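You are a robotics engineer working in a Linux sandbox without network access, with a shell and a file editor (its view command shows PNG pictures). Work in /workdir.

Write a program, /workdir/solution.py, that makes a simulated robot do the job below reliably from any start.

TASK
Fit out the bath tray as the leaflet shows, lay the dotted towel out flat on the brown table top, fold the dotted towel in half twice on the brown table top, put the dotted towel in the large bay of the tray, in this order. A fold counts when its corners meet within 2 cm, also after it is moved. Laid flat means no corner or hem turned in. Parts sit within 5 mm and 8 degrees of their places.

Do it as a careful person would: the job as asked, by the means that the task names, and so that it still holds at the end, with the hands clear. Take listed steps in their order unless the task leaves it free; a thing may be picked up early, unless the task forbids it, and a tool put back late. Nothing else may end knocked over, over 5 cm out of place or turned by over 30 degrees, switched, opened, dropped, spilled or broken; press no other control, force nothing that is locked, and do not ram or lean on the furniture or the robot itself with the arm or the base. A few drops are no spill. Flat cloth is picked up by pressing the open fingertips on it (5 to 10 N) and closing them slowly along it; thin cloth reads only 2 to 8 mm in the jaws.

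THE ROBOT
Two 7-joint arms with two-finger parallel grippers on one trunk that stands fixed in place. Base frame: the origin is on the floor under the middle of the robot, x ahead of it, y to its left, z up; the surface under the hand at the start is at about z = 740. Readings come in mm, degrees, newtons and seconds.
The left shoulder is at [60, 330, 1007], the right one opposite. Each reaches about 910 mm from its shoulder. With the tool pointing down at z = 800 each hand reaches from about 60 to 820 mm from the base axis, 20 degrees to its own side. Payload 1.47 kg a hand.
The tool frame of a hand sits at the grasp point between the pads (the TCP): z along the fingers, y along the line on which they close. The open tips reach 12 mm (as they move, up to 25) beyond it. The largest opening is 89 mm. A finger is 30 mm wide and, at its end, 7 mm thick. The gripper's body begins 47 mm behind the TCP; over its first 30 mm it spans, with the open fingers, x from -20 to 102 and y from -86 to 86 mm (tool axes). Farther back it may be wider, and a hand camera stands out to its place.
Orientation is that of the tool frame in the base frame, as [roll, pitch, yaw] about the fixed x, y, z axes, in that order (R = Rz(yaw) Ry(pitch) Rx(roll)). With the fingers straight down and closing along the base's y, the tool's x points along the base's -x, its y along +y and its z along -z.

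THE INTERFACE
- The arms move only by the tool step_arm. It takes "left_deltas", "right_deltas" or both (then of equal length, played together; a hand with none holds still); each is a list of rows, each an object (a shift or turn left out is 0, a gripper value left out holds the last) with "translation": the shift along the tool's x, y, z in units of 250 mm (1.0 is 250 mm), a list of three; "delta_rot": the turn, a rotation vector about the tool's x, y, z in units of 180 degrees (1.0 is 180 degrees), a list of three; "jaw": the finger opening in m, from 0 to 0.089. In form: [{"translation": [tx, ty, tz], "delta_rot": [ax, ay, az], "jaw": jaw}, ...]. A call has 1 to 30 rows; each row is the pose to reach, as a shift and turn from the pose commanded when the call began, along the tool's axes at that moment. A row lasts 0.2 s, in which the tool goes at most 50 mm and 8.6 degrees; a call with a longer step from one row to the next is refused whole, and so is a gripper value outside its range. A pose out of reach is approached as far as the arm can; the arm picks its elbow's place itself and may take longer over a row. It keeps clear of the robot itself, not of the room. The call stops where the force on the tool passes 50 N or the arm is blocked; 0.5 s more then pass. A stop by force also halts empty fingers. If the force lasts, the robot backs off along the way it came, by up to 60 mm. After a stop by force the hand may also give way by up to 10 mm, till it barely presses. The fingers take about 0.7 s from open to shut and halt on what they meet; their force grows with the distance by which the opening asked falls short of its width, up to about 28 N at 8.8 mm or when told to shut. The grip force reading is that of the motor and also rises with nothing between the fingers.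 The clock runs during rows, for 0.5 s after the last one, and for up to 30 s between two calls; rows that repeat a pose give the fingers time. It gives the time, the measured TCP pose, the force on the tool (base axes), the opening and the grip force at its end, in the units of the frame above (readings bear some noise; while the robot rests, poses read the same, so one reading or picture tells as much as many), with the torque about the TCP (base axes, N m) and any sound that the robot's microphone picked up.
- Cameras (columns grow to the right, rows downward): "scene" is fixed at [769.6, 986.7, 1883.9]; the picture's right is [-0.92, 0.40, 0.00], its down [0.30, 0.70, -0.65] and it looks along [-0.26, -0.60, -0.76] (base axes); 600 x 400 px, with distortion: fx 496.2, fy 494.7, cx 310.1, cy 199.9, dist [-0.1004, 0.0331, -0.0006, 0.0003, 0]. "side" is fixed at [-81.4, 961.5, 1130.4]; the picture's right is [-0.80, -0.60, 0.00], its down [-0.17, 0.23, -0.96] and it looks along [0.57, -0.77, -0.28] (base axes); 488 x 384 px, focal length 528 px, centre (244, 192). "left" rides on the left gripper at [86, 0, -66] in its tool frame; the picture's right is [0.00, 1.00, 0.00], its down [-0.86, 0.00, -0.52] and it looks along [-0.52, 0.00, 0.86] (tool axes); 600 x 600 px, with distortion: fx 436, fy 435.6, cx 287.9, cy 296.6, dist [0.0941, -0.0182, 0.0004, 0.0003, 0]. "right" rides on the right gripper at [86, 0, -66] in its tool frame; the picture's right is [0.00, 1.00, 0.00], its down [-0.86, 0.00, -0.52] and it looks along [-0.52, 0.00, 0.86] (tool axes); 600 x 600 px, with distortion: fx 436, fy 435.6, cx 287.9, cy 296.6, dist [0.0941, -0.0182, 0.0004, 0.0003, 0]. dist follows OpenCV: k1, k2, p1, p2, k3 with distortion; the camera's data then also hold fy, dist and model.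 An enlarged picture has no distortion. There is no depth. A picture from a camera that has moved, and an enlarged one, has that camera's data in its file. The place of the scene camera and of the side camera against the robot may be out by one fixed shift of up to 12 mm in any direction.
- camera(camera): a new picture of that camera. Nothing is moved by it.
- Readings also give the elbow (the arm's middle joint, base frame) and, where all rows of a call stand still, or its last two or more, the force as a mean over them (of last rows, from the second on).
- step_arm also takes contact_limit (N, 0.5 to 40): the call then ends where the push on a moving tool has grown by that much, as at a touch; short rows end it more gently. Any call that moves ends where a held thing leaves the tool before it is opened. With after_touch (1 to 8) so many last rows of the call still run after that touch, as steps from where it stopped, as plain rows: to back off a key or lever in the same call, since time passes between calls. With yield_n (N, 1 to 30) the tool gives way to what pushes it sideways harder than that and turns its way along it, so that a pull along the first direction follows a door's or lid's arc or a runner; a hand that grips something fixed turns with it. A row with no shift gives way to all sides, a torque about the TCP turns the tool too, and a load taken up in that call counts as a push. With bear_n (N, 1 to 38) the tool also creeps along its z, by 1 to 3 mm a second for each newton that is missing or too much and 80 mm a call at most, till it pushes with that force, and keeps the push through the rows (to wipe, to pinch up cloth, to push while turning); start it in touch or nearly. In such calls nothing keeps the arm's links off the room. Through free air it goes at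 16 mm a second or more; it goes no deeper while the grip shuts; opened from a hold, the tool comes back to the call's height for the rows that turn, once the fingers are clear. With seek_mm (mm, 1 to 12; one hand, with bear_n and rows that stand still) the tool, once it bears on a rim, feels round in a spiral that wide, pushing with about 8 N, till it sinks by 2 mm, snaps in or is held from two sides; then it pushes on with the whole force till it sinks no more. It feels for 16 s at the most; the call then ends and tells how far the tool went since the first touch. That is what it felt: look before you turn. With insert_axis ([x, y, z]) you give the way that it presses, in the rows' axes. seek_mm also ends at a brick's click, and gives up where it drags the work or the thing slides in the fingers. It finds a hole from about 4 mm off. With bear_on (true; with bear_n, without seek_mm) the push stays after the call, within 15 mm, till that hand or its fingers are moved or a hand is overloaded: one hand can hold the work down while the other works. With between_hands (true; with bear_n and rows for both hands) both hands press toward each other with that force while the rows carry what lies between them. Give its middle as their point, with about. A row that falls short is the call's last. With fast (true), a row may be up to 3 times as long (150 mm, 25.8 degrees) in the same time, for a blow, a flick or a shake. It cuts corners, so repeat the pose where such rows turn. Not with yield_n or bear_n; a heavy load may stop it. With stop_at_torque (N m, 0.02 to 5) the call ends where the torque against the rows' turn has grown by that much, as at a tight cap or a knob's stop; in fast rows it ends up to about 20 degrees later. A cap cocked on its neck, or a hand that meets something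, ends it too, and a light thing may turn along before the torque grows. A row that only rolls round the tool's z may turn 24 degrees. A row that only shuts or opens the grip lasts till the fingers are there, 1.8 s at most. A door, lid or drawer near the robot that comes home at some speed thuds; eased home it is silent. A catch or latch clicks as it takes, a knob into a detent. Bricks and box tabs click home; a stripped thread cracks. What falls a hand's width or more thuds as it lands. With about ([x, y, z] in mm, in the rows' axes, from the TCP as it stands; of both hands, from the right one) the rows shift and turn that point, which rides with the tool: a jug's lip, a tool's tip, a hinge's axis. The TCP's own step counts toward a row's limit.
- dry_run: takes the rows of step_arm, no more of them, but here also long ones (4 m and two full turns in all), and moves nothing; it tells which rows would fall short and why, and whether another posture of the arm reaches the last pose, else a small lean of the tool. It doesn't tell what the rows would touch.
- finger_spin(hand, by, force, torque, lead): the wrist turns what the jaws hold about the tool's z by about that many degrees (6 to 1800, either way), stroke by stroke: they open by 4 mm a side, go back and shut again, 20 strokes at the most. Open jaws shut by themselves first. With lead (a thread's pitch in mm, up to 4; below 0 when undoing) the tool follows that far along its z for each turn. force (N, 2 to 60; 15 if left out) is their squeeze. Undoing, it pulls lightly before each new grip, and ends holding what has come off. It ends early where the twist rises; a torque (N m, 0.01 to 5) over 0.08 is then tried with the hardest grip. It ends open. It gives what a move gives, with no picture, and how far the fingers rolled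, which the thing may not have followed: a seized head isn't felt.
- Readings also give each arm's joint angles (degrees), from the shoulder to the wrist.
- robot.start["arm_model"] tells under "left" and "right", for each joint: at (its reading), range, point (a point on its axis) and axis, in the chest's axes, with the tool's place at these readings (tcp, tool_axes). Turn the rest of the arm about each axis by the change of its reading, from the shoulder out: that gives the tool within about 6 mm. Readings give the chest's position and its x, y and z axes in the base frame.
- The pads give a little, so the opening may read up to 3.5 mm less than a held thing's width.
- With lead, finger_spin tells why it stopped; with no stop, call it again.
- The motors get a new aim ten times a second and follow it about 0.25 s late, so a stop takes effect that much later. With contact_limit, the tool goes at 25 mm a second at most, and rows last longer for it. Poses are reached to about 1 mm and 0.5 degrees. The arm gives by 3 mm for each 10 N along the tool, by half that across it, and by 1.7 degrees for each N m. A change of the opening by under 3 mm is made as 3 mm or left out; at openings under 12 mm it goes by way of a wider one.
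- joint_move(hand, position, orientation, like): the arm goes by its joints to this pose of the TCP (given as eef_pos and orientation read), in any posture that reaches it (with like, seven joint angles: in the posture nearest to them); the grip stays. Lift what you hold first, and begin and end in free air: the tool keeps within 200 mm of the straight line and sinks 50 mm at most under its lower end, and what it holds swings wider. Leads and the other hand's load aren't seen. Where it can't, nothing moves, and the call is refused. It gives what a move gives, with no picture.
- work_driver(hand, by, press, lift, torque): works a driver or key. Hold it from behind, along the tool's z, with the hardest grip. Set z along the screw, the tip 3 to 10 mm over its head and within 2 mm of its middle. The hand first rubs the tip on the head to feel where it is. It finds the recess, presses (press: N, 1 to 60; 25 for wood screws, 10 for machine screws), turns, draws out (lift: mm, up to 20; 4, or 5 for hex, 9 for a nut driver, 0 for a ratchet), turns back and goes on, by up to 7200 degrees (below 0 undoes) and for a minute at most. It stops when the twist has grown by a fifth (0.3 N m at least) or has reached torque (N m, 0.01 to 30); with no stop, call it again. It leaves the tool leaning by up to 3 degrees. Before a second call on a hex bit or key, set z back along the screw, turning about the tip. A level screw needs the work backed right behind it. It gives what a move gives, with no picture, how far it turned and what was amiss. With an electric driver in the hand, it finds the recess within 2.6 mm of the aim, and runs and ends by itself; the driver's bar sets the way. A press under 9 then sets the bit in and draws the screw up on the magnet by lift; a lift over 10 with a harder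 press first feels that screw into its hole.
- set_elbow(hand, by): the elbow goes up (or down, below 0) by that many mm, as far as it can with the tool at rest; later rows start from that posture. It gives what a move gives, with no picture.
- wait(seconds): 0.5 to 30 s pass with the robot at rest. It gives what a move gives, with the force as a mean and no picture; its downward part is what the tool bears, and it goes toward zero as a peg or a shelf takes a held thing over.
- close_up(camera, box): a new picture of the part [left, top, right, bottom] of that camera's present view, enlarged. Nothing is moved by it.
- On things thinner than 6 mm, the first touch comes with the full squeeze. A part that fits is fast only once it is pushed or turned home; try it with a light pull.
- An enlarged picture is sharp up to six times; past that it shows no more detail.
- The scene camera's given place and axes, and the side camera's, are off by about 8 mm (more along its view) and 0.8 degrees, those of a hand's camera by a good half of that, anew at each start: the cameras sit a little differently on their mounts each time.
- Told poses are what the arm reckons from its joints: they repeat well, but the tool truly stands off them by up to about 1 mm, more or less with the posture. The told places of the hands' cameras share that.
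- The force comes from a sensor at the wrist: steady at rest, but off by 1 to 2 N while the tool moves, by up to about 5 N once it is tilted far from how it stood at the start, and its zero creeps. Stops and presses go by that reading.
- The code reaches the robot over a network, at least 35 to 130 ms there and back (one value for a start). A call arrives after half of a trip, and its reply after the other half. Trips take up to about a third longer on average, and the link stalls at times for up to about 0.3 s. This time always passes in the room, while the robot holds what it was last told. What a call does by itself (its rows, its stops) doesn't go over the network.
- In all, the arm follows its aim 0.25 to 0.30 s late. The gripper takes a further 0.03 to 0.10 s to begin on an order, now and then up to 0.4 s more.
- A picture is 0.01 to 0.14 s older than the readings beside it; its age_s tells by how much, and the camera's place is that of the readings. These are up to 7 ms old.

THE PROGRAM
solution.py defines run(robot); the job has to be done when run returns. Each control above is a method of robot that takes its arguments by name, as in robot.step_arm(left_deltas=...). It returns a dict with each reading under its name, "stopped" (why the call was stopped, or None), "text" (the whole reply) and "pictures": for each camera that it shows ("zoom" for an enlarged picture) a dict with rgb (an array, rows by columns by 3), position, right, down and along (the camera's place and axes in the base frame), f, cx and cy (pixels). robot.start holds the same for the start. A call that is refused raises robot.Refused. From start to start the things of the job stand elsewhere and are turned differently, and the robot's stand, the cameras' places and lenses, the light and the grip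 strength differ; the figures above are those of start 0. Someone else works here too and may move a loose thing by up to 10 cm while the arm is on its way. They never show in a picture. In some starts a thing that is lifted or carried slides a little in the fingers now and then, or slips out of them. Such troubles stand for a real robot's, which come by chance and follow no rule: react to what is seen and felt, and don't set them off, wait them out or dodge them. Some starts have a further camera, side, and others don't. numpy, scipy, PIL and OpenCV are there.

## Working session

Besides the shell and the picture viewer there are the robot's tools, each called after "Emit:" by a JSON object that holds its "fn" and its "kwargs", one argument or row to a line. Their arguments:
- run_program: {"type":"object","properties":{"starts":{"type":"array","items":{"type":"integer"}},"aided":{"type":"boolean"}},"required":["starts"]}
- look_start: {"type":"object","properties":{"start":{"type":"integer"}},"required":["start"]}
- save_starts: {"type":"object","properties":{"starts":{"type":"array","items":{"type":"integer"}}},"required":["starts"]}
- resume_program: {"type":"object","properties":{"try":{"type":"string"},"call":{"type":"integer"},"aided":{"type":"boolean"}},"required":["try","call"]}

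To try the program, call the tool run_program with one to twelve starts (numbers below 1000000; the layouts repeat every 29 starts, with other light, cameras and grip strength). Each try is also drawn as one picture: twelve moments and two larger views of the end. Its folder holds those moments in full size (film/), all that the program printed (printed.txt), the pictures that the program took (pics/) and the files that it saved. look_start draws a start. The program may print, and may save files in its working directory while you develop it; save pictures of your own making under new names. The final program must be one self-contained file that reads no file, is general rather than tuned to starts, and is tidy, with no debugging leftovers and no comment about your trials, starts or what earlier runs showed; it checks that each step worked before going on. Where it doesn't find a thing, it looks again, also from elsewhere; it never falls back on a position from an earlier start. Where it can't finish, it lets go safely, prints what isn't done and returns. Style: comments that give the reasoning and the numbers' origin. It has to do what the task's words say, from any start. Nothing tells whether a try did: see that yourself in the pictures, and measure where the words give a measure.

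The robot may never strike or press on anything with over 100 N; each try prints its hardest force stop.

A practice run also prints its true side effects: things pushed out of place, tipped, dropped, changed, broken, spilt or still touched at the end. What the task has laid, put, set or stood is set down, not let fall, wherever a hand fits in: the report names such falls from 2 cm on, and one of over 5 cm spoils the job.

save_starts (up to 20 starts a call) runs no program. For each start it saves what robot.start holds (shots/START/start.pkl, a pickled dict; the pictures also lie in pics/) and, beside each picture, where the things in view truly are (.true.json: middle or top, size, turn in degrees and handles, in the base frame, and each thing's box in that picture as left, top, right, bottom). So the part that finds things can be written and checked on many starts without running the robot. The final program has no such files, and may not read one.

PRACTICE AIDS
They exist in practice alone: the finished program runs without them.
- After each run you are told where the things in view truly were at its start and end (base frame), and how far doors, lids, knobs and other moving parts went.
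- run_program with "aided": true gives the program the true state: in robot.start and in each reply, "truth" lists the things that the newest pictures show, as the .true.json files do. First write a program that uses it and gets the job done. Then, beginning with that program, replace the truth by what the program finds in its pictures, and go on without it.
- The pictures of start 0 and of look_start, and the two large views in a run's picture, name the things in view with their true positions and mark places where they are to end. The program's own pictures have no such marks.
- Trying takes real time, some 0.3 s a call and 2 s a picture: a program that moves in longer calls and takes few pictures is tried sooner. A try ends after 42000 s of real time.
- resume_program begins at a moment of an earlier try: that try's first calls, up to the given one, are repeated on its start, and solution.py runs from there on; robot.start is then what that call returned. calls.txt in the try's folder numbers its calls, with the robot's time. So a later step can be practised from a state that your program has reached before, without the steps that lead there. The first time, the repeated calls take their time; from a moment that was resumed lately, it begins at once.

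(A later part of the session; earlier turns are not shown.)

```bash
cd /workdir; cat src/h_towel.py
```

```text
# ---------------------------------------------------------------------------------------------
# Handling cloth
# ---------------------------------------------------------------------------------------------

LAYER = 1.9             # the cloth's thickness, as the fingertips feel it
BITE = 36.0             # how far in from a corner the inner finger comes down
SKEWS = (0, 10, -10, 20, -20)
AHEAD, LEFTWARD = np.eye(2)
SHUTTING = np.r_[np.linspace(OPEN, 0, 14), 0, 0]    # openings, one a row, that shut the jaws slowly

# Ways to get a finger under cloth: the hand's lean, by how much a hem overhangs the table, and
# how deep the finger goes. The lesser ones are for a table close to the robot.
SCOOPS = ((45, 38, 41), (35, 30, 30), (25, 23, 20))


def fingertips(pose):
    """The middle of the shut fingers' ends (30 by 14), at the height of their lowest edge."""
    axes = tool_axes(pose)
    return pose[:3] + axes[:, 2] * tip_length(0) - UP * (abs(axes[2, :2]) @ [15, 7])


def tip_pose(hand, point, heading, lean=(0, 0), kept=np.zeros(2)):
    """The pose with the shut fingertips at this point, turned and leant as the arm needs it.

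    Its lean in the direction `kept` is not lessened for that.
    """
    pose = off_the_stops(hand, np.array([*point, heading, *lean], float))
    outward = unit(pose[:2] - shoulder(hand)[:2])
    for _ in range(40):
        pose[:3] += point - fingertips(pose)
        spare = spare_reach(hand, pose)
        if 7 < spare < 500:
            break
        change = outward * np.sign(100 - spare)
        pose[4:] += unit(change - min(change @ kept, 0) * kept)
    return pose


def pad_end(pose, opening, side):
    """The lower edge of the pad that stands to this side."""
    axes = tool_axes(pose)
    return pose[:3] + axes @ [0, np.sign(axes[:2, 1] @ side) * opening / 2, tip_length(opening)]


def with_pad_at(point, attitude, opening, side):
    """The pose with this heading and lean that has that edge at the point."""
    pose = np.array([*point, *attitude], float)
    return shifted(pose, point - pad_end(pose, opening, side))


def lean_apart(poses, hands):
    """Lean these hands to their own sides, about their fingertips, till the arms are clear."""
    poses = dict(poses)
    for hand in list(hands) * 14:
        pose = poses[hand]
        if -SIDE[hand] * pose[5] > 34 or not arms_meet(poses):
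            break
        poses[hand] = tip_pose(hand, fingertips(pose), pose[3], pose[4:] - [0, 3 * SIDE[hand]])
    return poses


def kept_apart(ways):
    """The same ways, with the hands leaning apart wherever two come close."""
    if len(ways) == 1:
        return ways
    stages = [lean_apart(zip(ways, poses), SIDE) for poses in zip(*ways.values())]
    return {hand: [stage[hand] for stage in stages] for hand in ways}


class Pinch:
    """A hand's way to take cloth, with the jaws closing along the tip's inward way.

    The inner finger comes down `bite` in from the edge and stays, while the outer one sweeps
    the edge up to it. `facing` is the side to which the hand's camera looks.
    """

    lean = 0

    def __init__(self, hand, tip, facing, layers=1):
        self.hand, self.tip, self.facing, self.layers = hand, tip, facing, layers
        self.bite = BITE + 8 * (layers - 1)     # the outer layers have farther to go round
        self.opening, self.jaws = self.bite + 10, self.bite * tip.inward
        shut, wide = at_height([tip.bite(self.bite), tip.bite(self.bite / 2 - 5)], TABLE)
        heading = in_range(hand, [*wide, angle_of(tip.inward) + 90 * facing, 0, 0])[3]
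        self.hover = tip_pose(hand, wide + 140 * UP, heading)
        self.inward, lean = toward(self.hover[3] - 90 * facing), 0
        for point, opening in ((shut, 0), (wide, self.opening)):
            straddle = self.straddle(layers * LAYER - 1, opening)
            lean = tip_pose(hand, point, heading, lean + straddle, self.inward)[4:] - straddle
        self.pose = tip_pose(hand, wide, heading, lean, self.inward)
        self.strain = norm(self.pose[4:])
        # Lifting straight up would drag the towel along.
        self.lifted = tip_pose(hand, shut + [*12 * self.inward, 24], heading)
        # On which side of the jaws, along the tool's x, a true corner's long hem comes out.
        self.long_side = 0 if tip.hems is None else -np.sign(toward(self.pose[3]) @ tip.hems[0])

    def straddle(self, step, opening):
        """The lean that has the outer finger on the table and the inner one a step higher."""
        return np.degrees(step / (max(opening, 0.3 * self.opening) + 7)) * self.inward


class Scoop:
    """A hand's way to take cloth by its faces, where it hangs over the table's edge.

    The hand leans inward. Its lower finger goes down past the hem, in under it and up, and
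    stays there while the upper one shuts. Unlike a pinch, this puts no lasting bend in the cloth
    and cannot miss a layer. The grip is a tip on a hem, with its place given from the corner.
    """

    long_side = 0

    def __init__(self, hand, corner, grip, facing, layers, edge, lean, depth):
        self.hand, self.corner, self.facing, self.lean = hand, corner, facing, lean
        self.rest = grip, facing, layers, edge, lean, depth
        self.tip, inward = grip.moved(corner.place), grip.inward
        tip, sideways = self.tip, grip.is_sideways
        # The pad, 30 wide, keeps 5 from the table. Its face must not push the hem away, and a
        # side hem droops by 17 across it.
        room = min(edge - 5 - 15 * abs(inward[1]) - tip.place[0], 6 + 8 * layers)
        under = min(np.inf if sideways else room / inward[0],
                    (depth - 17 * sideways) * np.tan(np.radians(lean)) - 3)
        self.bite = under + 3.5
        # Where the jaws leave the cloth, from the corner; shutting on a hem draws it in a little.
        self.jaws = grip.bite(self.bite + 4 * layers * (abs(inward).max() > 0.9))
        heading = in_range(hand, [*tip.place, TABLE, angle_of(inward) + 90 * facing, 0, 0])[3]
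        marks = [(-8, 70, OPEN), (-8, -0.4 * depth, OPEN), (under, -depth, OPEN), (under, 0, OPEN)]
        marks += [(self.bite, 5, opening) for opening in (OPEN, *SHUTTING[:-1])]
        poses = [with_pad_at(at_height(tip.bite(along), TABLE + height), [heading, *lean * inward],
                             opening, -inward) for along, height, opening in marks]
        self.way, self.shutting, self.pose = poses[:5], poses[4:], poses[-1]
        # From there a side hem is neither behind a finger nor out of the picture.
        self.hover = shifted(poses[0], sideways * np.array([55, -45, 0]))

    def at(self, corner):
        return Scoop(self.hand, corner, *self.rest)


class ClothHands:
    """Looks at the towel, takes it, carries it and lets go of it."""

    def __init__(self, cell):
        self.cell = cell
        self.centre = None      # about where the towel is
        self.holds = {}         # by hand: the pinch with which it has the towel

    # Looking -----------------------------------------------------------------------------------

    def find(self):
        cell = self.cell
        for lookouts in (LOOKOUTS, MORE_LOOKOUTS):
            if len(cell.heap) == 0:
                cell.note_heap([view for hand in SIDE for view in cell.scan(hand, lookouts)])
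        if len(cell.heap) == 0:
            raise Trouble('the towel was not found')
        self.centre, cell.heap = np.median(cell.heap, 0)[:2], np.empty((0, 3))

    def overview(self, height=520, top=TABLE + LAYER):
        """See the whole towel from above, with a hand that holds nothing."""
        cell = self.cell
        if self.centre is None:
            self.find()
        far_right = self.centre[1] < max(-180, cell.things[TRAY].centre[1] + 143)
        hand = 'right' if 'left' in self.holds or far_right and not self.holds else 'left'
        if OTHER[hand] not in self.holds:
            cell.park(OTHER[hand])
        for _ in range(3):
            # Aimed short of the middle, as the fingers fill the picture's lowest third.
            point = at_height(self.centre - 0.22 * height * AHEAD, TABLE)
            view = cell.look_at(hand, point, height, 180, 10)
            cloth = Cloth(view, self.centre, 330, top + 1, cell.hand_parts(OTHER[hand]))
            if cloth.area < 5000:
                self.centre = None
                raise Trouble('the towel is no longer where it was')
            last, self.centre = self.centre, cloth.box().mean(0)
            if self.holds or not cloth.cut.any() or norm(self.centre - last) < 15:
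                break
        return cloth

    def look_closely(self, grasp):
        """Go over the place with open jaws and look again."""
        cell, hand = self.cell, grasp.hand
        self.make_room(hand, grasp.pose, grasp.hover)
        cell.travel(hand, grasp.hover, OPEN)
        return Cloth(cell.look(hand), grasp.tip.bite(20), 110, covers=cell.hand_parts(OTHER[hand]))

    def aim(self, pinch, leeway):
        """The pinch as a close look has it; a single corner or a side hem is measured anew."""
        hand, tip, cloth = pinch.hand, pinch.tip, self.look_closely(pinch)
        if pinch.layers > 1 and tip.is_sideways:
            nearest = max(tip.place[0] - 55, self.cell.table_edge + 25)
            return self.fitting(hand, cloth.onto_side(tip, nearest), pinch.facing, 2)
        for seen in cloth.tips() if pinch.layers == 1 and tip.free else ():
            shift = norm(seen.place - tip.place)
            if shift < leeway and seen.inward @ tip.inward > 0.6:
                aimed = Pinch(hand, seen, pinch.facing)
                better = seen.hems is not None or tip.hems is None or shift > 10
                return aimed if better and self.can_pinch(aimed) else pinch
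        if not cloth.is_at(tip.bite(pinch.bite)):
            raise Trouble('the towel has moved')
        return pinch

    # Taking and letting go ---------------------------------------------------------------------

    def is_clear(self, hand, way, opening):
        points = self.cell.obstacles()
        return (all(reachable(hand, pose) for pose in way)
                and all(clearance(pose, opening, points) > 2 for pose in way[::-1]))

    def first_clear(self, plans, opening=10):
        for ways in map(kept_apart, plans):
            if all(self.is_clear(hand, way, opening) for hand, way in ways.items()):
                return ways
        raise Trouble('there is no room to lay the towel')

    def can_pinch(self, pinch, margin=0):
        """Leant by more than 10 degrees, a pad's far end stands 5 mm off the cloth."""
        opening = pinch.opening + 2 * (pinch.layers - 1 + margin)
        return (pinch.strain + margin < 10.5 and pinch.pose[0] > self.cell.table_edge
                and self.is_clear(pinch.hand, [pinch.hover, pinch.pose], opening))

    def fitting(self, hand, tip, facing, layers, margin=0):
        """The pinch at this tip, a little askew if there is no room for it otherwise."""
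        tips = [Tip(tip.place, toward(angle_of(tip.inward) + skew)) for skew in SKEWS]
        pinches = [Pinch(hand, each, facing, layers) for each in tips]
        return next((pinch for pinch in pinches if self.can_pinch(pinch, margin)), pinches[0])

    def make_room(self, hand, *way):
        """Get the other hand out of the way of these poses: it parks, or leans if it has cloth."""
        cell, other = self.cell, OTHER[hand]
        for pose in way:
            poses = {hand: pose, other: cell.pose(other)}
            if other in self.holds and arms_meet(poses):
                leant = lean_apart(poses, [other])[other]
                cell.move(self.first_clear({other: [shifted(leant, rise * UP)]}
                                           for rise in (0, 20, 40)))
            elif other not in self.holds and arms_meet(poses, 35):
                cell.park(other)

    def touch(self, hand, pose, opening, height):
        """Feel down toward a pose from that far above; gives it as it is at the first touch."""
        cell = self.cell
        cell.move({hand: shifted(pose, height * UP)}, opening=opening)
        cell.glide({hand: shifted(pose, -5 * UP)}, step=4, contact_limit=3)
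        return lifted_to(pose, cell.place(hand)[2] + 0.3 * max(cell.force(hand)[2], 0))

    def close_on(self, pinch):
        """Press the open fingertips down, shut them slowly and lift what they have."""
        cell, hand, widest = self.cell, pinch.hand, pinch.opening
        self.make_room(hand, pinch.pose, pinch.lifted)
        pose = self.touch(hand, pinch.pose, widest, 20 if pinch.tip.score > 0.6 else 45)
        anchor = pad_end(pose, widest, pinch.inward)
        gap = np.clip(pad_end(pose, widest, -pinch.inward)[2] - TABLE - 1, 0, 9) * pinch.tip.free

        def standing(opening):
            leant = pose + [0, 0, 0, 0, *pinch.straddle(gap, opening)]
            return shifted(leant, anchor - pad_end(leant, opening, pinch.inward))

        if gap > LAYER:
            anchor = pad_end(self.touch(hand, standing(widest), widest, 6), widest, pinch.inward)
        openings = np.r_[widest, np.linspace(widest, 0, int(widest / 6) + 2), 0, 0]
        # Arm and pads give 0.45 mm a newton, so 3.5 mm past the first touch press with 8 N. The
        # fingers are a row late, and a row that moved them alone would wait for them.
        path = [shifted(standing(opening), (0.4 * (row % 2) - 3.7) * UP)
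                for row, opening in enumerate([widest, *openings[:-1]])]
        cell.play({hand: path}, openings)
        cell.glide({hand: pinch.lifted}, step=15)
        if self.has_cloth(hand):
            self.holds[hand] = pinch

    def has_cloth(self, hand):
        return 0.7 < self.cell.opening(hand) < 22

    def take(self, *pinches):
        """Pinch with one hand after the other; one that misses looks and tries again."""
        if not all(map(self.can_pinch, pinches)):
            raise Trouble('the hands cannot take the towel where it lies')
        for pinch in pinches:
            for leeway in (25, 50, 50):
                if pinch.hand not in self.holds:
                    self.close_on(self.aim(pinch, leeway))
            if pinch.hand not in self.holds:
                raise Trouble(f'the {pinch.hand} hand does not get hold of the towel')

    def grasp_for(self, hand, corner, grip, facing, layers=1):
        """The best scoop that has room once the corner is slid out, else a pinch where it lies."""
        edge, points = self.cell.table_edge, np.vstack([self.cell.obstacles(), PLATE])
        for lean, overhang, depth in SCOOPS:
            # Staggered layers need a deeper bite, but from 30 on a hem may droop straight down.
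            # A finger that comes from the side needs 25 of room.
            overhang = 28 if grip.is_sideways else min(overhang, 21 + 3 * layers)
            scoop = Scoop(hand, corner.moved([edge - overhang - corner.place[0], 0]), grip, facing,
                          layers, edge, lean, depth)
            if scoop.bite > 9 and all(
                    reachable(hand, pose) and clearance(pose, OPEN, points, floor=False) > 2
                    for pose in (scoop.hover, *scoop.way)):
                return scoop
        return self.fitting(hand, grip.moved(corner.place), facing, layers)

    def take_by_faces(self, corners, grasps, top=TABLE + LAYER):
        """Slide these corners out to where their scoops want them and take them; pinch the rest."""
        cell, edge = self.cell, self.cell.table_edge
        presses, shifts, scoops = {}, {}, {}
        for corner, grasp in zip(corners, grasps):
            if grasp.lean:
                # The fingers press 17 from the table's edge at the least; the cloth lags by 3.
                # Slid by one end, a strip turns, and its corner goes a tenth farther than they do.
                shift = (grasp.corner.place - corner.place) * (1 - 0.1 * grasp.tip.is_sideways)
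                press = edge + 17 - min(shift[0], 0), grasp.tip.bite(40)[1] - shift[1]
                presses[grasp.hand] = Tip(np.array(press), grasp.tip.inward)
                shifts[grasp.hand], scoops[grasp.hand] = [shift + 3 * unit(shift)], grasp
        if scoops:
            if norm(list(shifts.values())).max() > 8:
                self.slide(presses, shifts, top, 0)
            for hand, scoop in scoops.items():
                scoops[hand] = scoop.at(self.look_closely(scoop).onto_side(scoop.corner, edge + 5))
            cell.move({hand: scoop.way[:3] for hand, scoop in scoops.items()}, step=14)
            cell.move({hand: scoop.way[3:] for hand, scoop in scoops.items()}, step=8)
            cell.play({hand: each.shutting for hand, each in scoops.items()}, SHUTTING)
            self.holds.update(scoops)
            if not all(map(self.has_cloth, scoops)):
                raise Trouble('the towel was not caught at the edge of the table')
        self.take(*(grasp for grasp in grasps if not grasp.lean))

    def carry(self, ways, step=30):
        self.cell.move(ways, slack=30, step=step)
        if not all(map(self.has_cloth, self.holds)):
            raise Trouble('the towel slipped out')

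    def let_go(self, hand, outward):
        """Open, and lay the end that stood in the jaws over outward, as the cloth keeps a bend.

        The inner finger stays at first, then swings round the bend so as not to drag, and pats
        the end down.
        """
        cell, pose = self.cell, self.cell.pose(hand)
        root = at_height(fingertips(pose), TABLE)
        openings = np.array([10, 20, 30, 30])
        marks = [(0, 7), *zip(openings / 2, [8] * 4), (15, 18), (29, 18), (37, 10), (39, 0)]
        points = [root + [*out * outward, rise] for out, rise in marks]
        # Close to the leaflet the hand leans away from it, and at worst leaves the swing out.
        ways = ([tip_pose(hand, point, pose[3], (lean, 0)) for point in points[:count]]
                for count in (9, 6) for lean in (0, 10, 20, 30))
        way = next((way for way in ways if self.is_clear(hand, way, 30)), [pose] * 5)
        self.make_room(hand, way[0])
        if norm(pose - way[0]) > 4:
            cell.glide({hand: way[0]})
        cell.play({hand: way[1:5]}, openings)
        self.holds.pop(hand, None)
        if way[6:]:
            cell.glide({hand: way[5:]}, step=6, contact_limit=5)
        clear = tip_pose(hand, fingertips(backed_off(way[3], 100)), pose[3], way[3][4:])
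        cell.move({hand: [backed_off(cell.pose(hand), 40), clear]})

    def withdraw(self, outwards):
        """Open, and draw these hands' outer fingers out level from under the cloth."""
        cell, anchors = self.cell, {}
        for hand, outward in outwards.items():
            anchors[hand] = pad_end(cell.pose(hand), 0, outward)
            self.holds.pop(hand, None)

        def path(hand, marks):
            return [with_pad_at(anchors[hand] + [*out * outwards[hand], 0], cell.pose(hand)[3:],
                                opening, outwards[hand]) for opening, out in marks]

        # The poses allow for the fingers being a row late.
        marks = ((0, 0), (12, 0), (12, 0), (24, 0), (24, 0), (24, 0), (24, 0),
                 (24, 8), (34, 16), (44, 24), (44, 32), (44, 32))
        openings = [opening for opening, _ in (*marks[1:], marks[-1])]
        cell.play({hand: path(hand, marks) for hand in outwards}, openings)
        cell.glide({hand: [tip_pose(hand, anchors[hand] + [*30 * outward, rise], cell.pose(hand)[3],
                                    cell.pose(hand)[4:]) for rise in (30, 110)]
                    for hand, outward in outwards.items()}, step=25)

    # Smoothing ---------------------------------------------------------------------------------

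    def iron(self, edges, top=TABLE + LAYER, depth=55):
        """Flatten what is curled or turned over at these hands' edges, whose top is that high.

        It is a pinch played backward: the inner finger holds the cloth down `depth` in, while
        the outer one skims outward, rising a little to lift a hook over, and pats the very edge.
        """
        cell = self.cell
        ahead = np.r_[depth - 20, depth - 20, np.linspace(depth - 20, 2, int(depth / 8)), 2, 2, 2]
        openings = depth - 7 - ahead        # the finger's end is 7 thick
        heights = np.interp(ahead, (2, 11, 23, 40), (2, 5, 3.5, 3))
        heights[-2:] = -4

        def way(hand, edge, facing, tilt):
            pin = at_height(edge.bite(depth), top - 2.5)
            heading = in_range(hand, [*pin, angle_of(edge.inward) + 90 * facing, 0, 0])[3]
            upright = tip_pose(hand, at_height(edge.bite(depth / 2), top), heading,
                               tilt * toward(heading))
            poses = []
            for opening, height in zip(np.r_[openings[0], openings[:-1]], np.r_[3, heights[:-1]]):
                lean = min((height + 1) / (opening + 7), 0.14)
                pose = upright.copy()
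                pose[4:] -= (np.degrees(lean) + upright[4:] @ edge.inward) * edge.inward
                lift = 7 * max(lean, 0) + 15 * abs(tool_axes(pose)[2, 0])
                poses.append(shifted(pose, pin + lift * UP - pad_end(pose, opening, edge.inward)))
            return [shifted(poses[0], 7 * UP), *poses, shifted(poses[-1], 15 * UP)]

        ways = {}
        for skew, (hand, edge) in itertools.product(SKEWS, edges.items()):
            if hand in ways:
                continue
            edge = Tip(edge.place, toward(angle_of(edge.inward) + skew))
            options = [way(hand, edge, facing, tilt) for tilt in (0, 8, -8) for facing in (1, -1)]
            heading = cell.pose(hand)[3]
            for each in sorted(options, key=lambda way: 20 * norm(way[-1][4:])
                               + abs(way[0][3] - heading)):
                if self.is_clear(hand, [each[0], each[-2]], depth - 9):
                    ways.setdefault(hand, each)
        together = len(ways) == 2 and not arms_meet({hand: way[0] for hand, way in ways.items()})
        for group in [ways] if together else [{hand: ways[hand]} for hand in ways]:
            for hand, poses in group.items():
                self.make_room(hand, poses[0])
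                cell.travel(hand, shifted(poses[0], 45 * UP), openings[0])
            cell.move({hand: poses[0] for hand, poses in group.items()}, step=25)
            cell.play(group, np.r_[openings[0], openings, openings[-1]])
            cell.move({hand: shifted(poses[-1], 80 * UP) for hand, poses in group.items()})

    def point_at(self, hand, corner, top, depth):
        """Bring the shut fingers over the cloth inside a corner; gives the pose that is on it."""
        cell, point = self.cell, at_height(corner.bite(depth), top)
        for spin, lean in itertools.product((90, 135, 45, 0), (0, 12, 24)):
            headings = [in_range(hand, [*point, heading, 0, 0])[3]
                        for heading in angle_of(corner.inward) + spin + np.array([0, 180])]
            for heading in sorted(headings, key=lambda heading: abs(heading - cell.pose(hand)[3])):
                pose = tip_pose(hand, point, heading, -lean * corner.inward)
                if self.is_clear(hand, [pose], 25):
                    self.make_room(hand, pose, shifted(pose, 100 * UP))
                    cell.travel(hand, shifted(pose, 60 * UP), 0)
                    return pose
        raise Trouble(f'the {hand} hand cannot get at a corner')

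    def slide(self, corners, shifts, top=TABLE + LAYER, depth=34):
        """Press these hands' fingertips on inside corners, and take the cloth through shifts."""
        cell, ways = self.cell, {}
        for hand, corner in corners.items():
            pose = self.touch(hand, self.point_at(hand, corner, top - 2, depth), 0, 18)
            marks = np.repeat([(0, 0), *shifts[hand]], 2, 0)    # 2 mm past the touch are 4 N
            ways[hand] = [shifted(pose, [*shift, -2]) for shift in marks]
            ways[hand].append(shifted(ways[hand][-1], 16 * UP))
        cell.move(ways, step=9)
        cell.move({hand: shifted(way[-1], 75 * UP) for hand, way in ways.items()})
```

```bash
cd /workdir; cat src/e_cell.py
```

```text
# ---------------------------------------------------------------------------------------------
# What stands where, and how to move and look among it
# ---------------------------------------------------------------------------------------------

PARTS = (SOAP, DISH, GREEN, ORANGE, PLAIN, STAND)   # easiest first: each one found is masked out
SHOULDERS = grid([135], [*range(-330, -200, 30), *range(210, 331, 30)], range(950, 1071, 30))
PLATE = grid(range(30, 151, 10), range(-330, 331, 10), [TABLE])  # on which the arms stand

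# Camera places and forward leans from which the hands see the table, well above the leaflet.
LOOKOUTS = {'left': [((520, 330, 1220), 20), ((420, 480, 1180), 20), ((740, 420, 1200), 26),
                     ((700, 160, 1200), 26)],
            'right': [((520, -330, 1220), 20), ((720, -200, 1200), 32)]}
MORE_LOOKOUTS = {'left': [((560, 560, 1150), 20), ((430, 120, 1150), 20), ((760, 300, 1120), 42)],
                 'right': [((500, -60, 1150), 20), ((620, -440, 1150), 26)]}


def camera_pose(hand, eye, heading, lean):
    """The pose that puts the hand's camera at `eye`."""
    pose = np.array([*eye, heading, *lean], float)
    return in_range(hand, shifted(pose, -tool_axes(pose) @ LENS))


def hand_blocks(opening):
    """Blocks round the fingertips, fingers, knuckles, body, camera and wrist (tool axes)."""
    tip, half = tip_length(opening), opening / 2
    return np.array([[(-15, -half - 12, tip - 40), (15, half + 12, tip)],
                     [(-18, -half - 24, tip - 55), (18, half + 24, tip - 40)],
                     [(-18, -half - 42, -110), (18, half + 42, tip - 55)],
                     [(-25, -55, -110), (40, 55, -47)],
                     [(40, -27, -110), (108, 27, -47)],
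                     [(-48, -48, -300), (60, 48, -110)]])


def hand_parts(pose, opening):
    """Points all over each of those blocks."""
    return [pose[:3] + grid(*np.linspace(low, high, 6).T) @ tool_axes(pose).T
            for low, high in hand_blocks(opening)]


def clearance(pose, opening, points, floor=True):
    """The least gap between the hand and these points, or between its body and the table."""
    axes, blocks = tool_axes(pose), hand_blocks(opening)
    local = (points - pose[:3]) @ axes
    outside = np.maximum(blocks[:, :1] - local, local - blocks[:, 1:])
    lowest = pose[2] + (blocks[1:] * axes[2]).min(1).sum(1).min()
    return min(norm(np.maximum(outside, 0)).min(initial=500), lowest - TABLE * floor)


def arms_meet(poses, margin=0):
    """Seen from above, a wrist has to stay 130 from the other forearm, and the hands 8 apart."""
    wrists = {hand: (pose[:3] - 247 * tool_axes(pose)[:, 2])[:2] for hand, pose in poses.items()}
    arms = min(norm(np.linspace(wrists[hand], shoulder(hand)[:2]) - wrists[OTHER[hand]]).min()
               for hand in SIDE)
    hands = clearance(poses['left'], 30, np.vstack(hand_parts(poses['right'], 30)), floor=False)
    return min(arms - 130, hands - 8) < margin


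class Cell(Arms):
    """The robot with its picture of the table."""

    def __init__(self, robot):
        super().__init__(robot)
        self.cameras = {hand: Camera() for hand in SIDE}
        self.things = {}                    # by shape, as last seen
        self.loads = {}                     # by hand: the part it holds, in the tool's axes
        self.lost = {}                      # by shape: where a missing part last was
        self.leaflet = self.walls = np.empty((0, 3))
        self.heap = np.empty((0, 3))        # points over the crumpled towel
        self.table_edge = None

    # Moving ------------------------------------------------------------------------------------

    def obstacles(self, *but):
        skins = [thing.skin for shape, thing in self.things.items() if shape not in but]
        return np.vstack([SHOULDERS, self.leaflet, self.walls, *skins])

    def hand_parts(self, hand):
        return hand_parts(self.pose(hand), self.opening(hand))

    def load_at(self, hand, pose):
        load, axes = self.loads[hand], tool_axes(pose)
        return Thing(load.shape, pose[:3] + axes @ load.centre, axes @ load.axes)

    def routes(self, hand, start, goal):
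        """Ways from one pose to another: straight, then ever higher and farther round.

        With a load, round is better than over: what slips from low down mostly stays standing.
        """
        yield [goal]
        detours = ((0, 0), (-100, 0), (-50, 120), (-200, 0), (-50, 250), (80, 120), (100, 0))
        dislike = 5 if hand in self.loads else 0.5
        ways = sorted(itertools.product(detours, (0, 20, 45, 90, 150)),
                      key=lambda way: norm(way[0]) + dislike * way[1])
        for (ahead, aside), rise in ways:
            height = max(start[2], goal[2]) + rise
            first, last = lifted_to(start, height), lifted_to(goal, height)
            middle = (first[:3] + last[:3]) / 2 + [ahead, SIDE[hand] * aside, 0]
            detour = [np.array([*middle, *end[3:]]) for end in (first, last)] if ahead else []
            yield [shifted((start + goal) / 2, [ahead, SIDE[hand] * aside, rise]), goal]
            yield [first, *detour, last, goal]
            if detour:
                yield [*detour, goal]

    def travel(self, hand, goal, opening=None):
        """Go through free air, by the first route that keeps the hand and its load clear."""
        self.mind_elbow(hand)
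        points = np.vstack([self.obstacles(), *self.hand_parts(OTHER[hand])])
        tree, heap = cKDTree(points), cKDTree(self.heap)
        widest = max(self.opening(hand), opening or 0)

        def gap(pose):
            if not 2 < spare_reach(hand, pose) < 518 or abs(wrist_roll(hand, pose)) > 175:
                return -50.0
            # If need be, the towel may be brushed.
            gaps = [clearance(pose, widest, points), clearance(pose, widest, self.heap) + 2]
            if hand in self.loads:
                load = self.load_at(hand, pose)
                gaps += [tree.query(load.skin)[0].min(), heap.query(load.skin)[0].min() + 2,
                         load.skin[:, 2].min() - TABLE,
                         load.centre[0] - self.table_edge]      # never over the floor
            return min(gaps)

        start = self.pose(hand)
        ends = [(end[:3], max(gap(end) - 2, 1)) for end in (start, goal)]

        def room(pose):
            """The share of the wanted gap; that is 16, but less close to a cramped end."""
            return gap(pose) / min(16, *(had + norm(pose[:3] - end) / 10 for end, had in ends))

        best = (0, None)
        for route in self.routes(hand, start, goal):
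            poses = [pose for a, b in zip([start, *route], route)
                     for pose in np.linspace(a, b, int(abs(b - a).max() / 20) + 2)[1:]]
            shares = list(itertools.takewhile(lambda share: share > best[0], map(room, poses)))
            if len(shares) == len(poses):
                best = (min(shares), route)
            if best[0] >= 1:
                break
        if best[1] is None:
            raise Trouble(f'there is no clear way for the {hand} hand')
        self.move({hand: best[1]}, opening=opening)

    def park(self, hand):
        """Wait out on the arm's own side, out of the other hand's way and sight."""
        tray = self.things[TRAY].centre[1]
        place = at_height((380, tray - 140) if hand == 'right' else
                          (min(self.table_edge + 60, 380), max(tray + 890, 540)), 1020)
        if norm(place - self.place(hand)) > 20:
            roll = np.clip(wrist_roll(hand, self.pose(hand)), -120, 120)
            heading = angle_of(place - shoulder(hand)) + SIDE[hand] * (180 + roll)
            self.travel(hand, np.array([*place, heading, 0, 0]), OPEN)
            if abs(self.readings[hand + '_joint angles'][2]) > 25:      # the upper arm is twisted
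                with contextlib.suppress(Trouble):
                    self.by_joints(hand, self.pose(hand))

    # Looking -----------------------------------------------------------------------------------

    def look(self, hand):
        camera = self.cameras[hand]
        picture = self.call('camera', camera=hand)['pictures'][hand]
        view = View(picture, camera, self.place(hand), self.axes(hand), self.opening(hand))
        if camera.table_tones is None:
            # The upper half of the first view is mostly table, and what lies on it is paler.
            pixels = tones(blur(view.rgb[:300], 2)).reshape(-1, 3)
            camera.table_tones = np.median(pixels[pixels[:, 2] < np.quantile(pixels[:, 2], 0.7)], 0)
        return view

    def look_from(self, hand, eye, lean):
        self.travel(hand, camera_pose(hand, eye, 180, (lean, 0)), OPEN)
        return self.look(hand)

    def scan(self, hand, lookouts):
        self.park(OTHER[hand])
        return [self.look_from(hand, *lookout) for lookout in lookouts[hand]]

    def look_at(self, hand, point, distance, heading, slant=31):
        """View a point from about this heading, `slant` degrees off the vertical."""
        points = np.vstack([self.obstacles(), self.heap, *self.hand_parts(OTHER[hand])])
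        changes = grid(np.arange(-180, 180, 15), (0, -15, 15, -30), (0, 60, 120))
        for spin, tip, farther in sorted(changes, key=lambda change: abs(change) @ [1, 2, 0.5]):
            ahead = toward(heading + spin)
            way = toward(slant + tip)
            eye = point - (distance + farther) * np.array([*ahead * way[1], -way[0]])
            pose = camera_pose(hand, eye, heading + spin, ahead * (slant + tip - 31))
            if (reachable(hand, pose) and clearance(pose, OPEN, points) > 20
                    and not arms_meet({hand: pose, OTHER[hand]: self.pose(OTHER[hand])}, 90)):
                self.travel(hand, pose, OPEN)
                return self.look(hand)
        raise Trouble(f'the {hand} hand cannot get a view of {np.round(point)}')

    def covers(self, shape):
        """What may hide part of this shape from a camera above, or be taken for it."""
        known = self.things.get(shape)
        top = known.skin[:, 2].max() if known else TABLE
        others = [thing.skin for thing in self.things.values() if thing.shape not in (shape, TRAY)]
        others += [self.things[TRAY].world(wall) for wall in TRAY_WALLS]
        loads = [self.load_at(hand, self.pose(hand)).skin for hand in self.loads]
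        pictured = [] if known else [self.leaflet]
        return [skin for skin in others if skin[:, 2].max() > top + 3] + loads + pictured

    def recheck(self, view, shape):
        """Update a thing from this view, as it may have been moved; tells if it was found.

        The tray's many parallel edges also match a little way off, so its place is kept while
        it still fits there.
        """
        known, covers = self.things[shape], self.covers(shape)
        if shape is TRAY:
            thing = confirm(view, known, 2, covers, STILL, 0.3)
            if is_sure(thing, 1.3):
                return True
        else:
            thing = confirm(view, known, 15, covers)
        if not is_sure(thing, 1.6):
            guess, step = known, 2.5 if shape is TRAY else 1.3
            for radius in (130, 40):
                guess = search(view, guess, radius, min(known.period / 2, 45), step, covers)
            guess = confirm(view, guess, 8, covers)
            thing = best_of([thing, guess]) if is_sure(guess) else thing
        if not is_sure(thing, 0.4 if norm(thing.centre - known.centre) < 4 else 1):
            return False
        for part in list(self.things.values()):
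            if shape is TRAY and part.sunk:
                self.things[part.shape] = part.riding(known, thing)
        self.things[shape] = thing
        return True

    def view_tray(self, heading=165):
        """A fresh picture of the narrow bays from end to end, which also updates the tray."""
        self.park('left')
        for distance in (290, 420):
            view = self.look_at('right', self.things[TRAY].world([10, 75, 35]), distance, heading)
            if self.recheck(view, TRAY):
                return view
        raise Trouble('the tray is no longer where it was')

    def matches(self, views, shape, rests):
        """Likely places of a missing part anywhere on the table, the best first."""
        guesses = [Thing.on_table(shape, (self.table_edge + 330, 100), rest) for rest in rests]
        found = [seek(view, guess, np.array([330, 680]), self.covers(shape))
                 for view, guess in itertools.product(views, guesses)]
        return sorted((each for each in found if is_sure(each, 0.7)), key=lambda each: -each.score)

    def examine(self, shape, place):
        """Look for a missing part near this place; tells if it was found.

        One picture fits several ways of resting, but only the true one fits from all sides.
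        """
        hand = 'left' if place[1] > 0 else 'right'
        self.park(OTHER[hand])
        views = self.circle_over(hand, at_height(place, TABLE + 20), 310)
        covers = self.covers(shape)
        in_tray = (abs(self.things[TRAY].local(place)) < TRAY.size / 2)[:2].all()
        on_towel = norm((self.heap - place)[:, :2]).min(initial=99) < 30
        lifts = (0, 6, 14, 24) if on_towel else (0, 6) if in_tray else [0]
        found = []
        for view, rest, lift in itertools.product(views[::2], shape.rests, lifts):
            thing = seek(view, Thing.on_table(shape, place, rest).moved(lift * UP), 120, covers)
            if is_sure(thing, 0.6):
                thing.score = np.mean([confirm(each, thing, 2, covers, STILL).score
                                       for each in views])
                found.append(thing)
        if is_sure(best_of(found), 0.9):
            self.things[shape] = best_of(found)
        return shape in self.things

    def find(self, shape):
        """Look for a missing part where it last was, then all over the table."""
        def places():
            if shape in self.lost:
                yield self.lost.pop(shape)
            for lookouts in (LOOKOUTS, MORE_LOOKOUTS):
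                views = self.scan('right', lookouts) + self.scan('left', lookouts)
                found = self.matches(views, shape, shape.rests)
                for _ in range(3):
                    yield from (each.centre for each in found[:1])
                    found = [each for each in found if norm(each.centre - found[0].centre) > 90]

        for place in places():
            with contextlib.suppress(Trouble):
                if self.examine(shape, place):
                    return
        raise Trouble(f'the {shape.name} was not found')

    def calibrate(self, views, shapes):
        """Find how the camera truly sits on the hand: things stay put while the hand turns.

        Each view is first matched by itself, and at several heights: at a wrong scale, the two
        edges of a wall get mixed up.
        """
        sightings = []
        for view, shape in itertools.product(views, shapes):
            known, covers = self.things[shape], self.covers(shape)
            if Sighting(view, known, 1).share_in_sight > 0.45:
                thing = best_of(confirm(view, known.moved(rise * UP), 35, covers, FLOATING, 0.45)
                                for rise in ((-14, -7, 0, 7, 14) if shape is TRAY else [0]))
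                if is_sure(thing):
                    sightings.append(Sighting(view, thing, 1.2, covers))

        def fitted(chosen):
            camera, things = views[0].camera, {shape: self.things[shape] for shape in shapes}
            camera.mount = np.zeros(6)
            for slack in (10, 2, 0.7, 0.7):
                things = dict(zip(shapes, adjust(chosen, things.values(), RESTING, camera, slack)))
                pairs = [(each.view, things[each.thing.shape]) for each in sightings]
                if slack < 1:
                    chosen = [Sighting(*pair, 1.2, self.covers(pair[1].shape)) for pair in pairs]
            return sum(search(*pair, 1, 0).score for pair in pairs), camera.mount, things

        # Among few matches a wrong one leads the fit astray, so each is also left out in turn.
        fits = [fitted([each for each in sightings if each is not left_out])
                for left_out in [None, *sightings * (2 < len(sightings) < 7)] if sightings]
        if fits:
            _, views[0].camera.mount, things = max(fits, key=lambda fit: fit[0])
            self.things.update(things)

    def circle_over(self, hand, point, distance):
        """Views of one point from headings that lie far apart."""
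        bearing = angle_of(point - shoulder(hand))
        return [self.look_at(hand, point, distance, bearing + SIDE[hand] * (180 + roll))
                for roll in (-140, -70, 10)]

    def straighten(self):
        """Go up to the first lookouts by the joints: elbows up, and the last joints mid-range."""
        self.glide({hand: lifted_to(self.pose(hand), 1100) for hand in SIDE}, opening=OPEN)
        for hand in sorted(SIDE, key=lambda hand: SIDE[hand] * self.place(hand)[1]):
            eye, lean = LOOKOUTS[hand][0]
            self.by_joints(hand, camera_pose(hand, eye, 180, (lean, 0)))

    def survey(self):
        """Find the tray, the table's edge, the leaflet and the parts, and calibrate the cameras."""
        self.straighten()
        views = {hand: [self.look_from(hand, *lookout) for lookout in LOOKOUTS[hand]]
                 for hand in ('right', 'left')}
        self.find_tray(views['right'])
        tray = self.things[TRAY]
        every = views['left'] + views['right']
        self.note_room(every)
        for shape in PARTS:
            part = best_of(self.matches(views['left'], shape, [UPRIGHT]))
            if is_sure(part):
                self.things[shape] = part

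        parts = [shape for shape in PARTS if shape in self.things]
        if parts:
            handy = min((self.things[shape].centre for shape in parts),
                        key=lambda centre: norm(centre[:2] - (480, 330)))
            self.calibrate(views['left'] + self.circle_over('left', handy, 290), parts)
        self.park('left')
        close = self.circle_over('right', tray.world([0, 80, 21]), 215)
        self.calibrate(views['right'] + close, [TRAY])
        self.note_room(every)
        for shape in PARTS:
            if shape not in self.things:
                with contextlib.suppress(Trouble):
                    self.find(shape)

    def note_room(self, views):
        """The room's walls may stand just behind the 690 deep table and close right of the tray."""
        tray = self.things[TRAY]
        self.table_edge = find_table_edge(views, tray)
        back, side, heights = self.table_edge + 700, tray.centre[1] - 370, range(740, 1400, 40)
        self.walls = np.vstack([grid([back], np.arange(side, 800, 40), heights),
                                grid(np.arange(100, back, 40), [side], heights)])
        self.find_leaflet(views)
        self.note_heap(views)

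    def find_tray(self, views):
        more = (self.look_from('right', *lookout) for lookout in MORE_LOOKOUTS['right'])
        for view in itertools.chain(views, more):
            tray = search(view, Thing.on_table(TRAY, view.eye, UPRIGHT), 240, 180, 3)
            self.things[TRAY] = confirm(view, tray, 12)
            if is_sure(confirm(view, tray, 12, freedom=FLOATING)):
                return
        raise Trouble('the tray was not found')

    def find_leaflet(self, views):
        """Its edge scores about 2, but half of that while the cameras still disagree by 20 mm."""
        low, high = np.array([self.table_edge, -600]), np.array([self.table_edge + 690, 600])
        more = ([self.look_from(hand, *lookout) for lookout in MORE_LOOKOUTS[hand]]
                for hand in SIDE)
        for extra, least in zip(itertools.chain([[]], more), (1.2, 1.2, 0.6)):
            views += extra
            leaflet = find_leaflet(views, low, high, [self.things[TRAY].skin], least)
            if leaflet is not None:
                self.leaflet = leaflet
                return
        raise Trouble('the leaflet was not found')

    def note_heap(self, views):
        """Mark where the crumpled towel lies: it rises to some 70 mm in its middle."""
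        votes = 0
        for view in views:
            plan = Plan(view, (self.table_edge, -600), (1000, 600), TABLE + 15, 1.5, [self.leaflet])
            votes = votes + plan.seen * (dotted_ground(plan) - 0.45)
        count, labels, stats, _ = cv2.connectedComponentsWithStats((votes > 0).astype(np.uint8))
        if count > 1:
            towel = labels == 1 + stats[1:, cv2.CC_STAT_AREA].argmax()
            towel = cv2.morphologyEx(towel.astype(np.uint8), cv2.MORPH_CLOSE, disc(14))
            depth = cv2.distanceTransform(cv2.dilate(towel, disc(3)), cv2.DIST_L2, 3)[::7, ::7]
            heights = TABLE + np.minimum(10 + 1.5 * plan.step * depth, 70)
            self.heap = at_height(plan.xy[::7, ::7], heights)[depth > 0]
```

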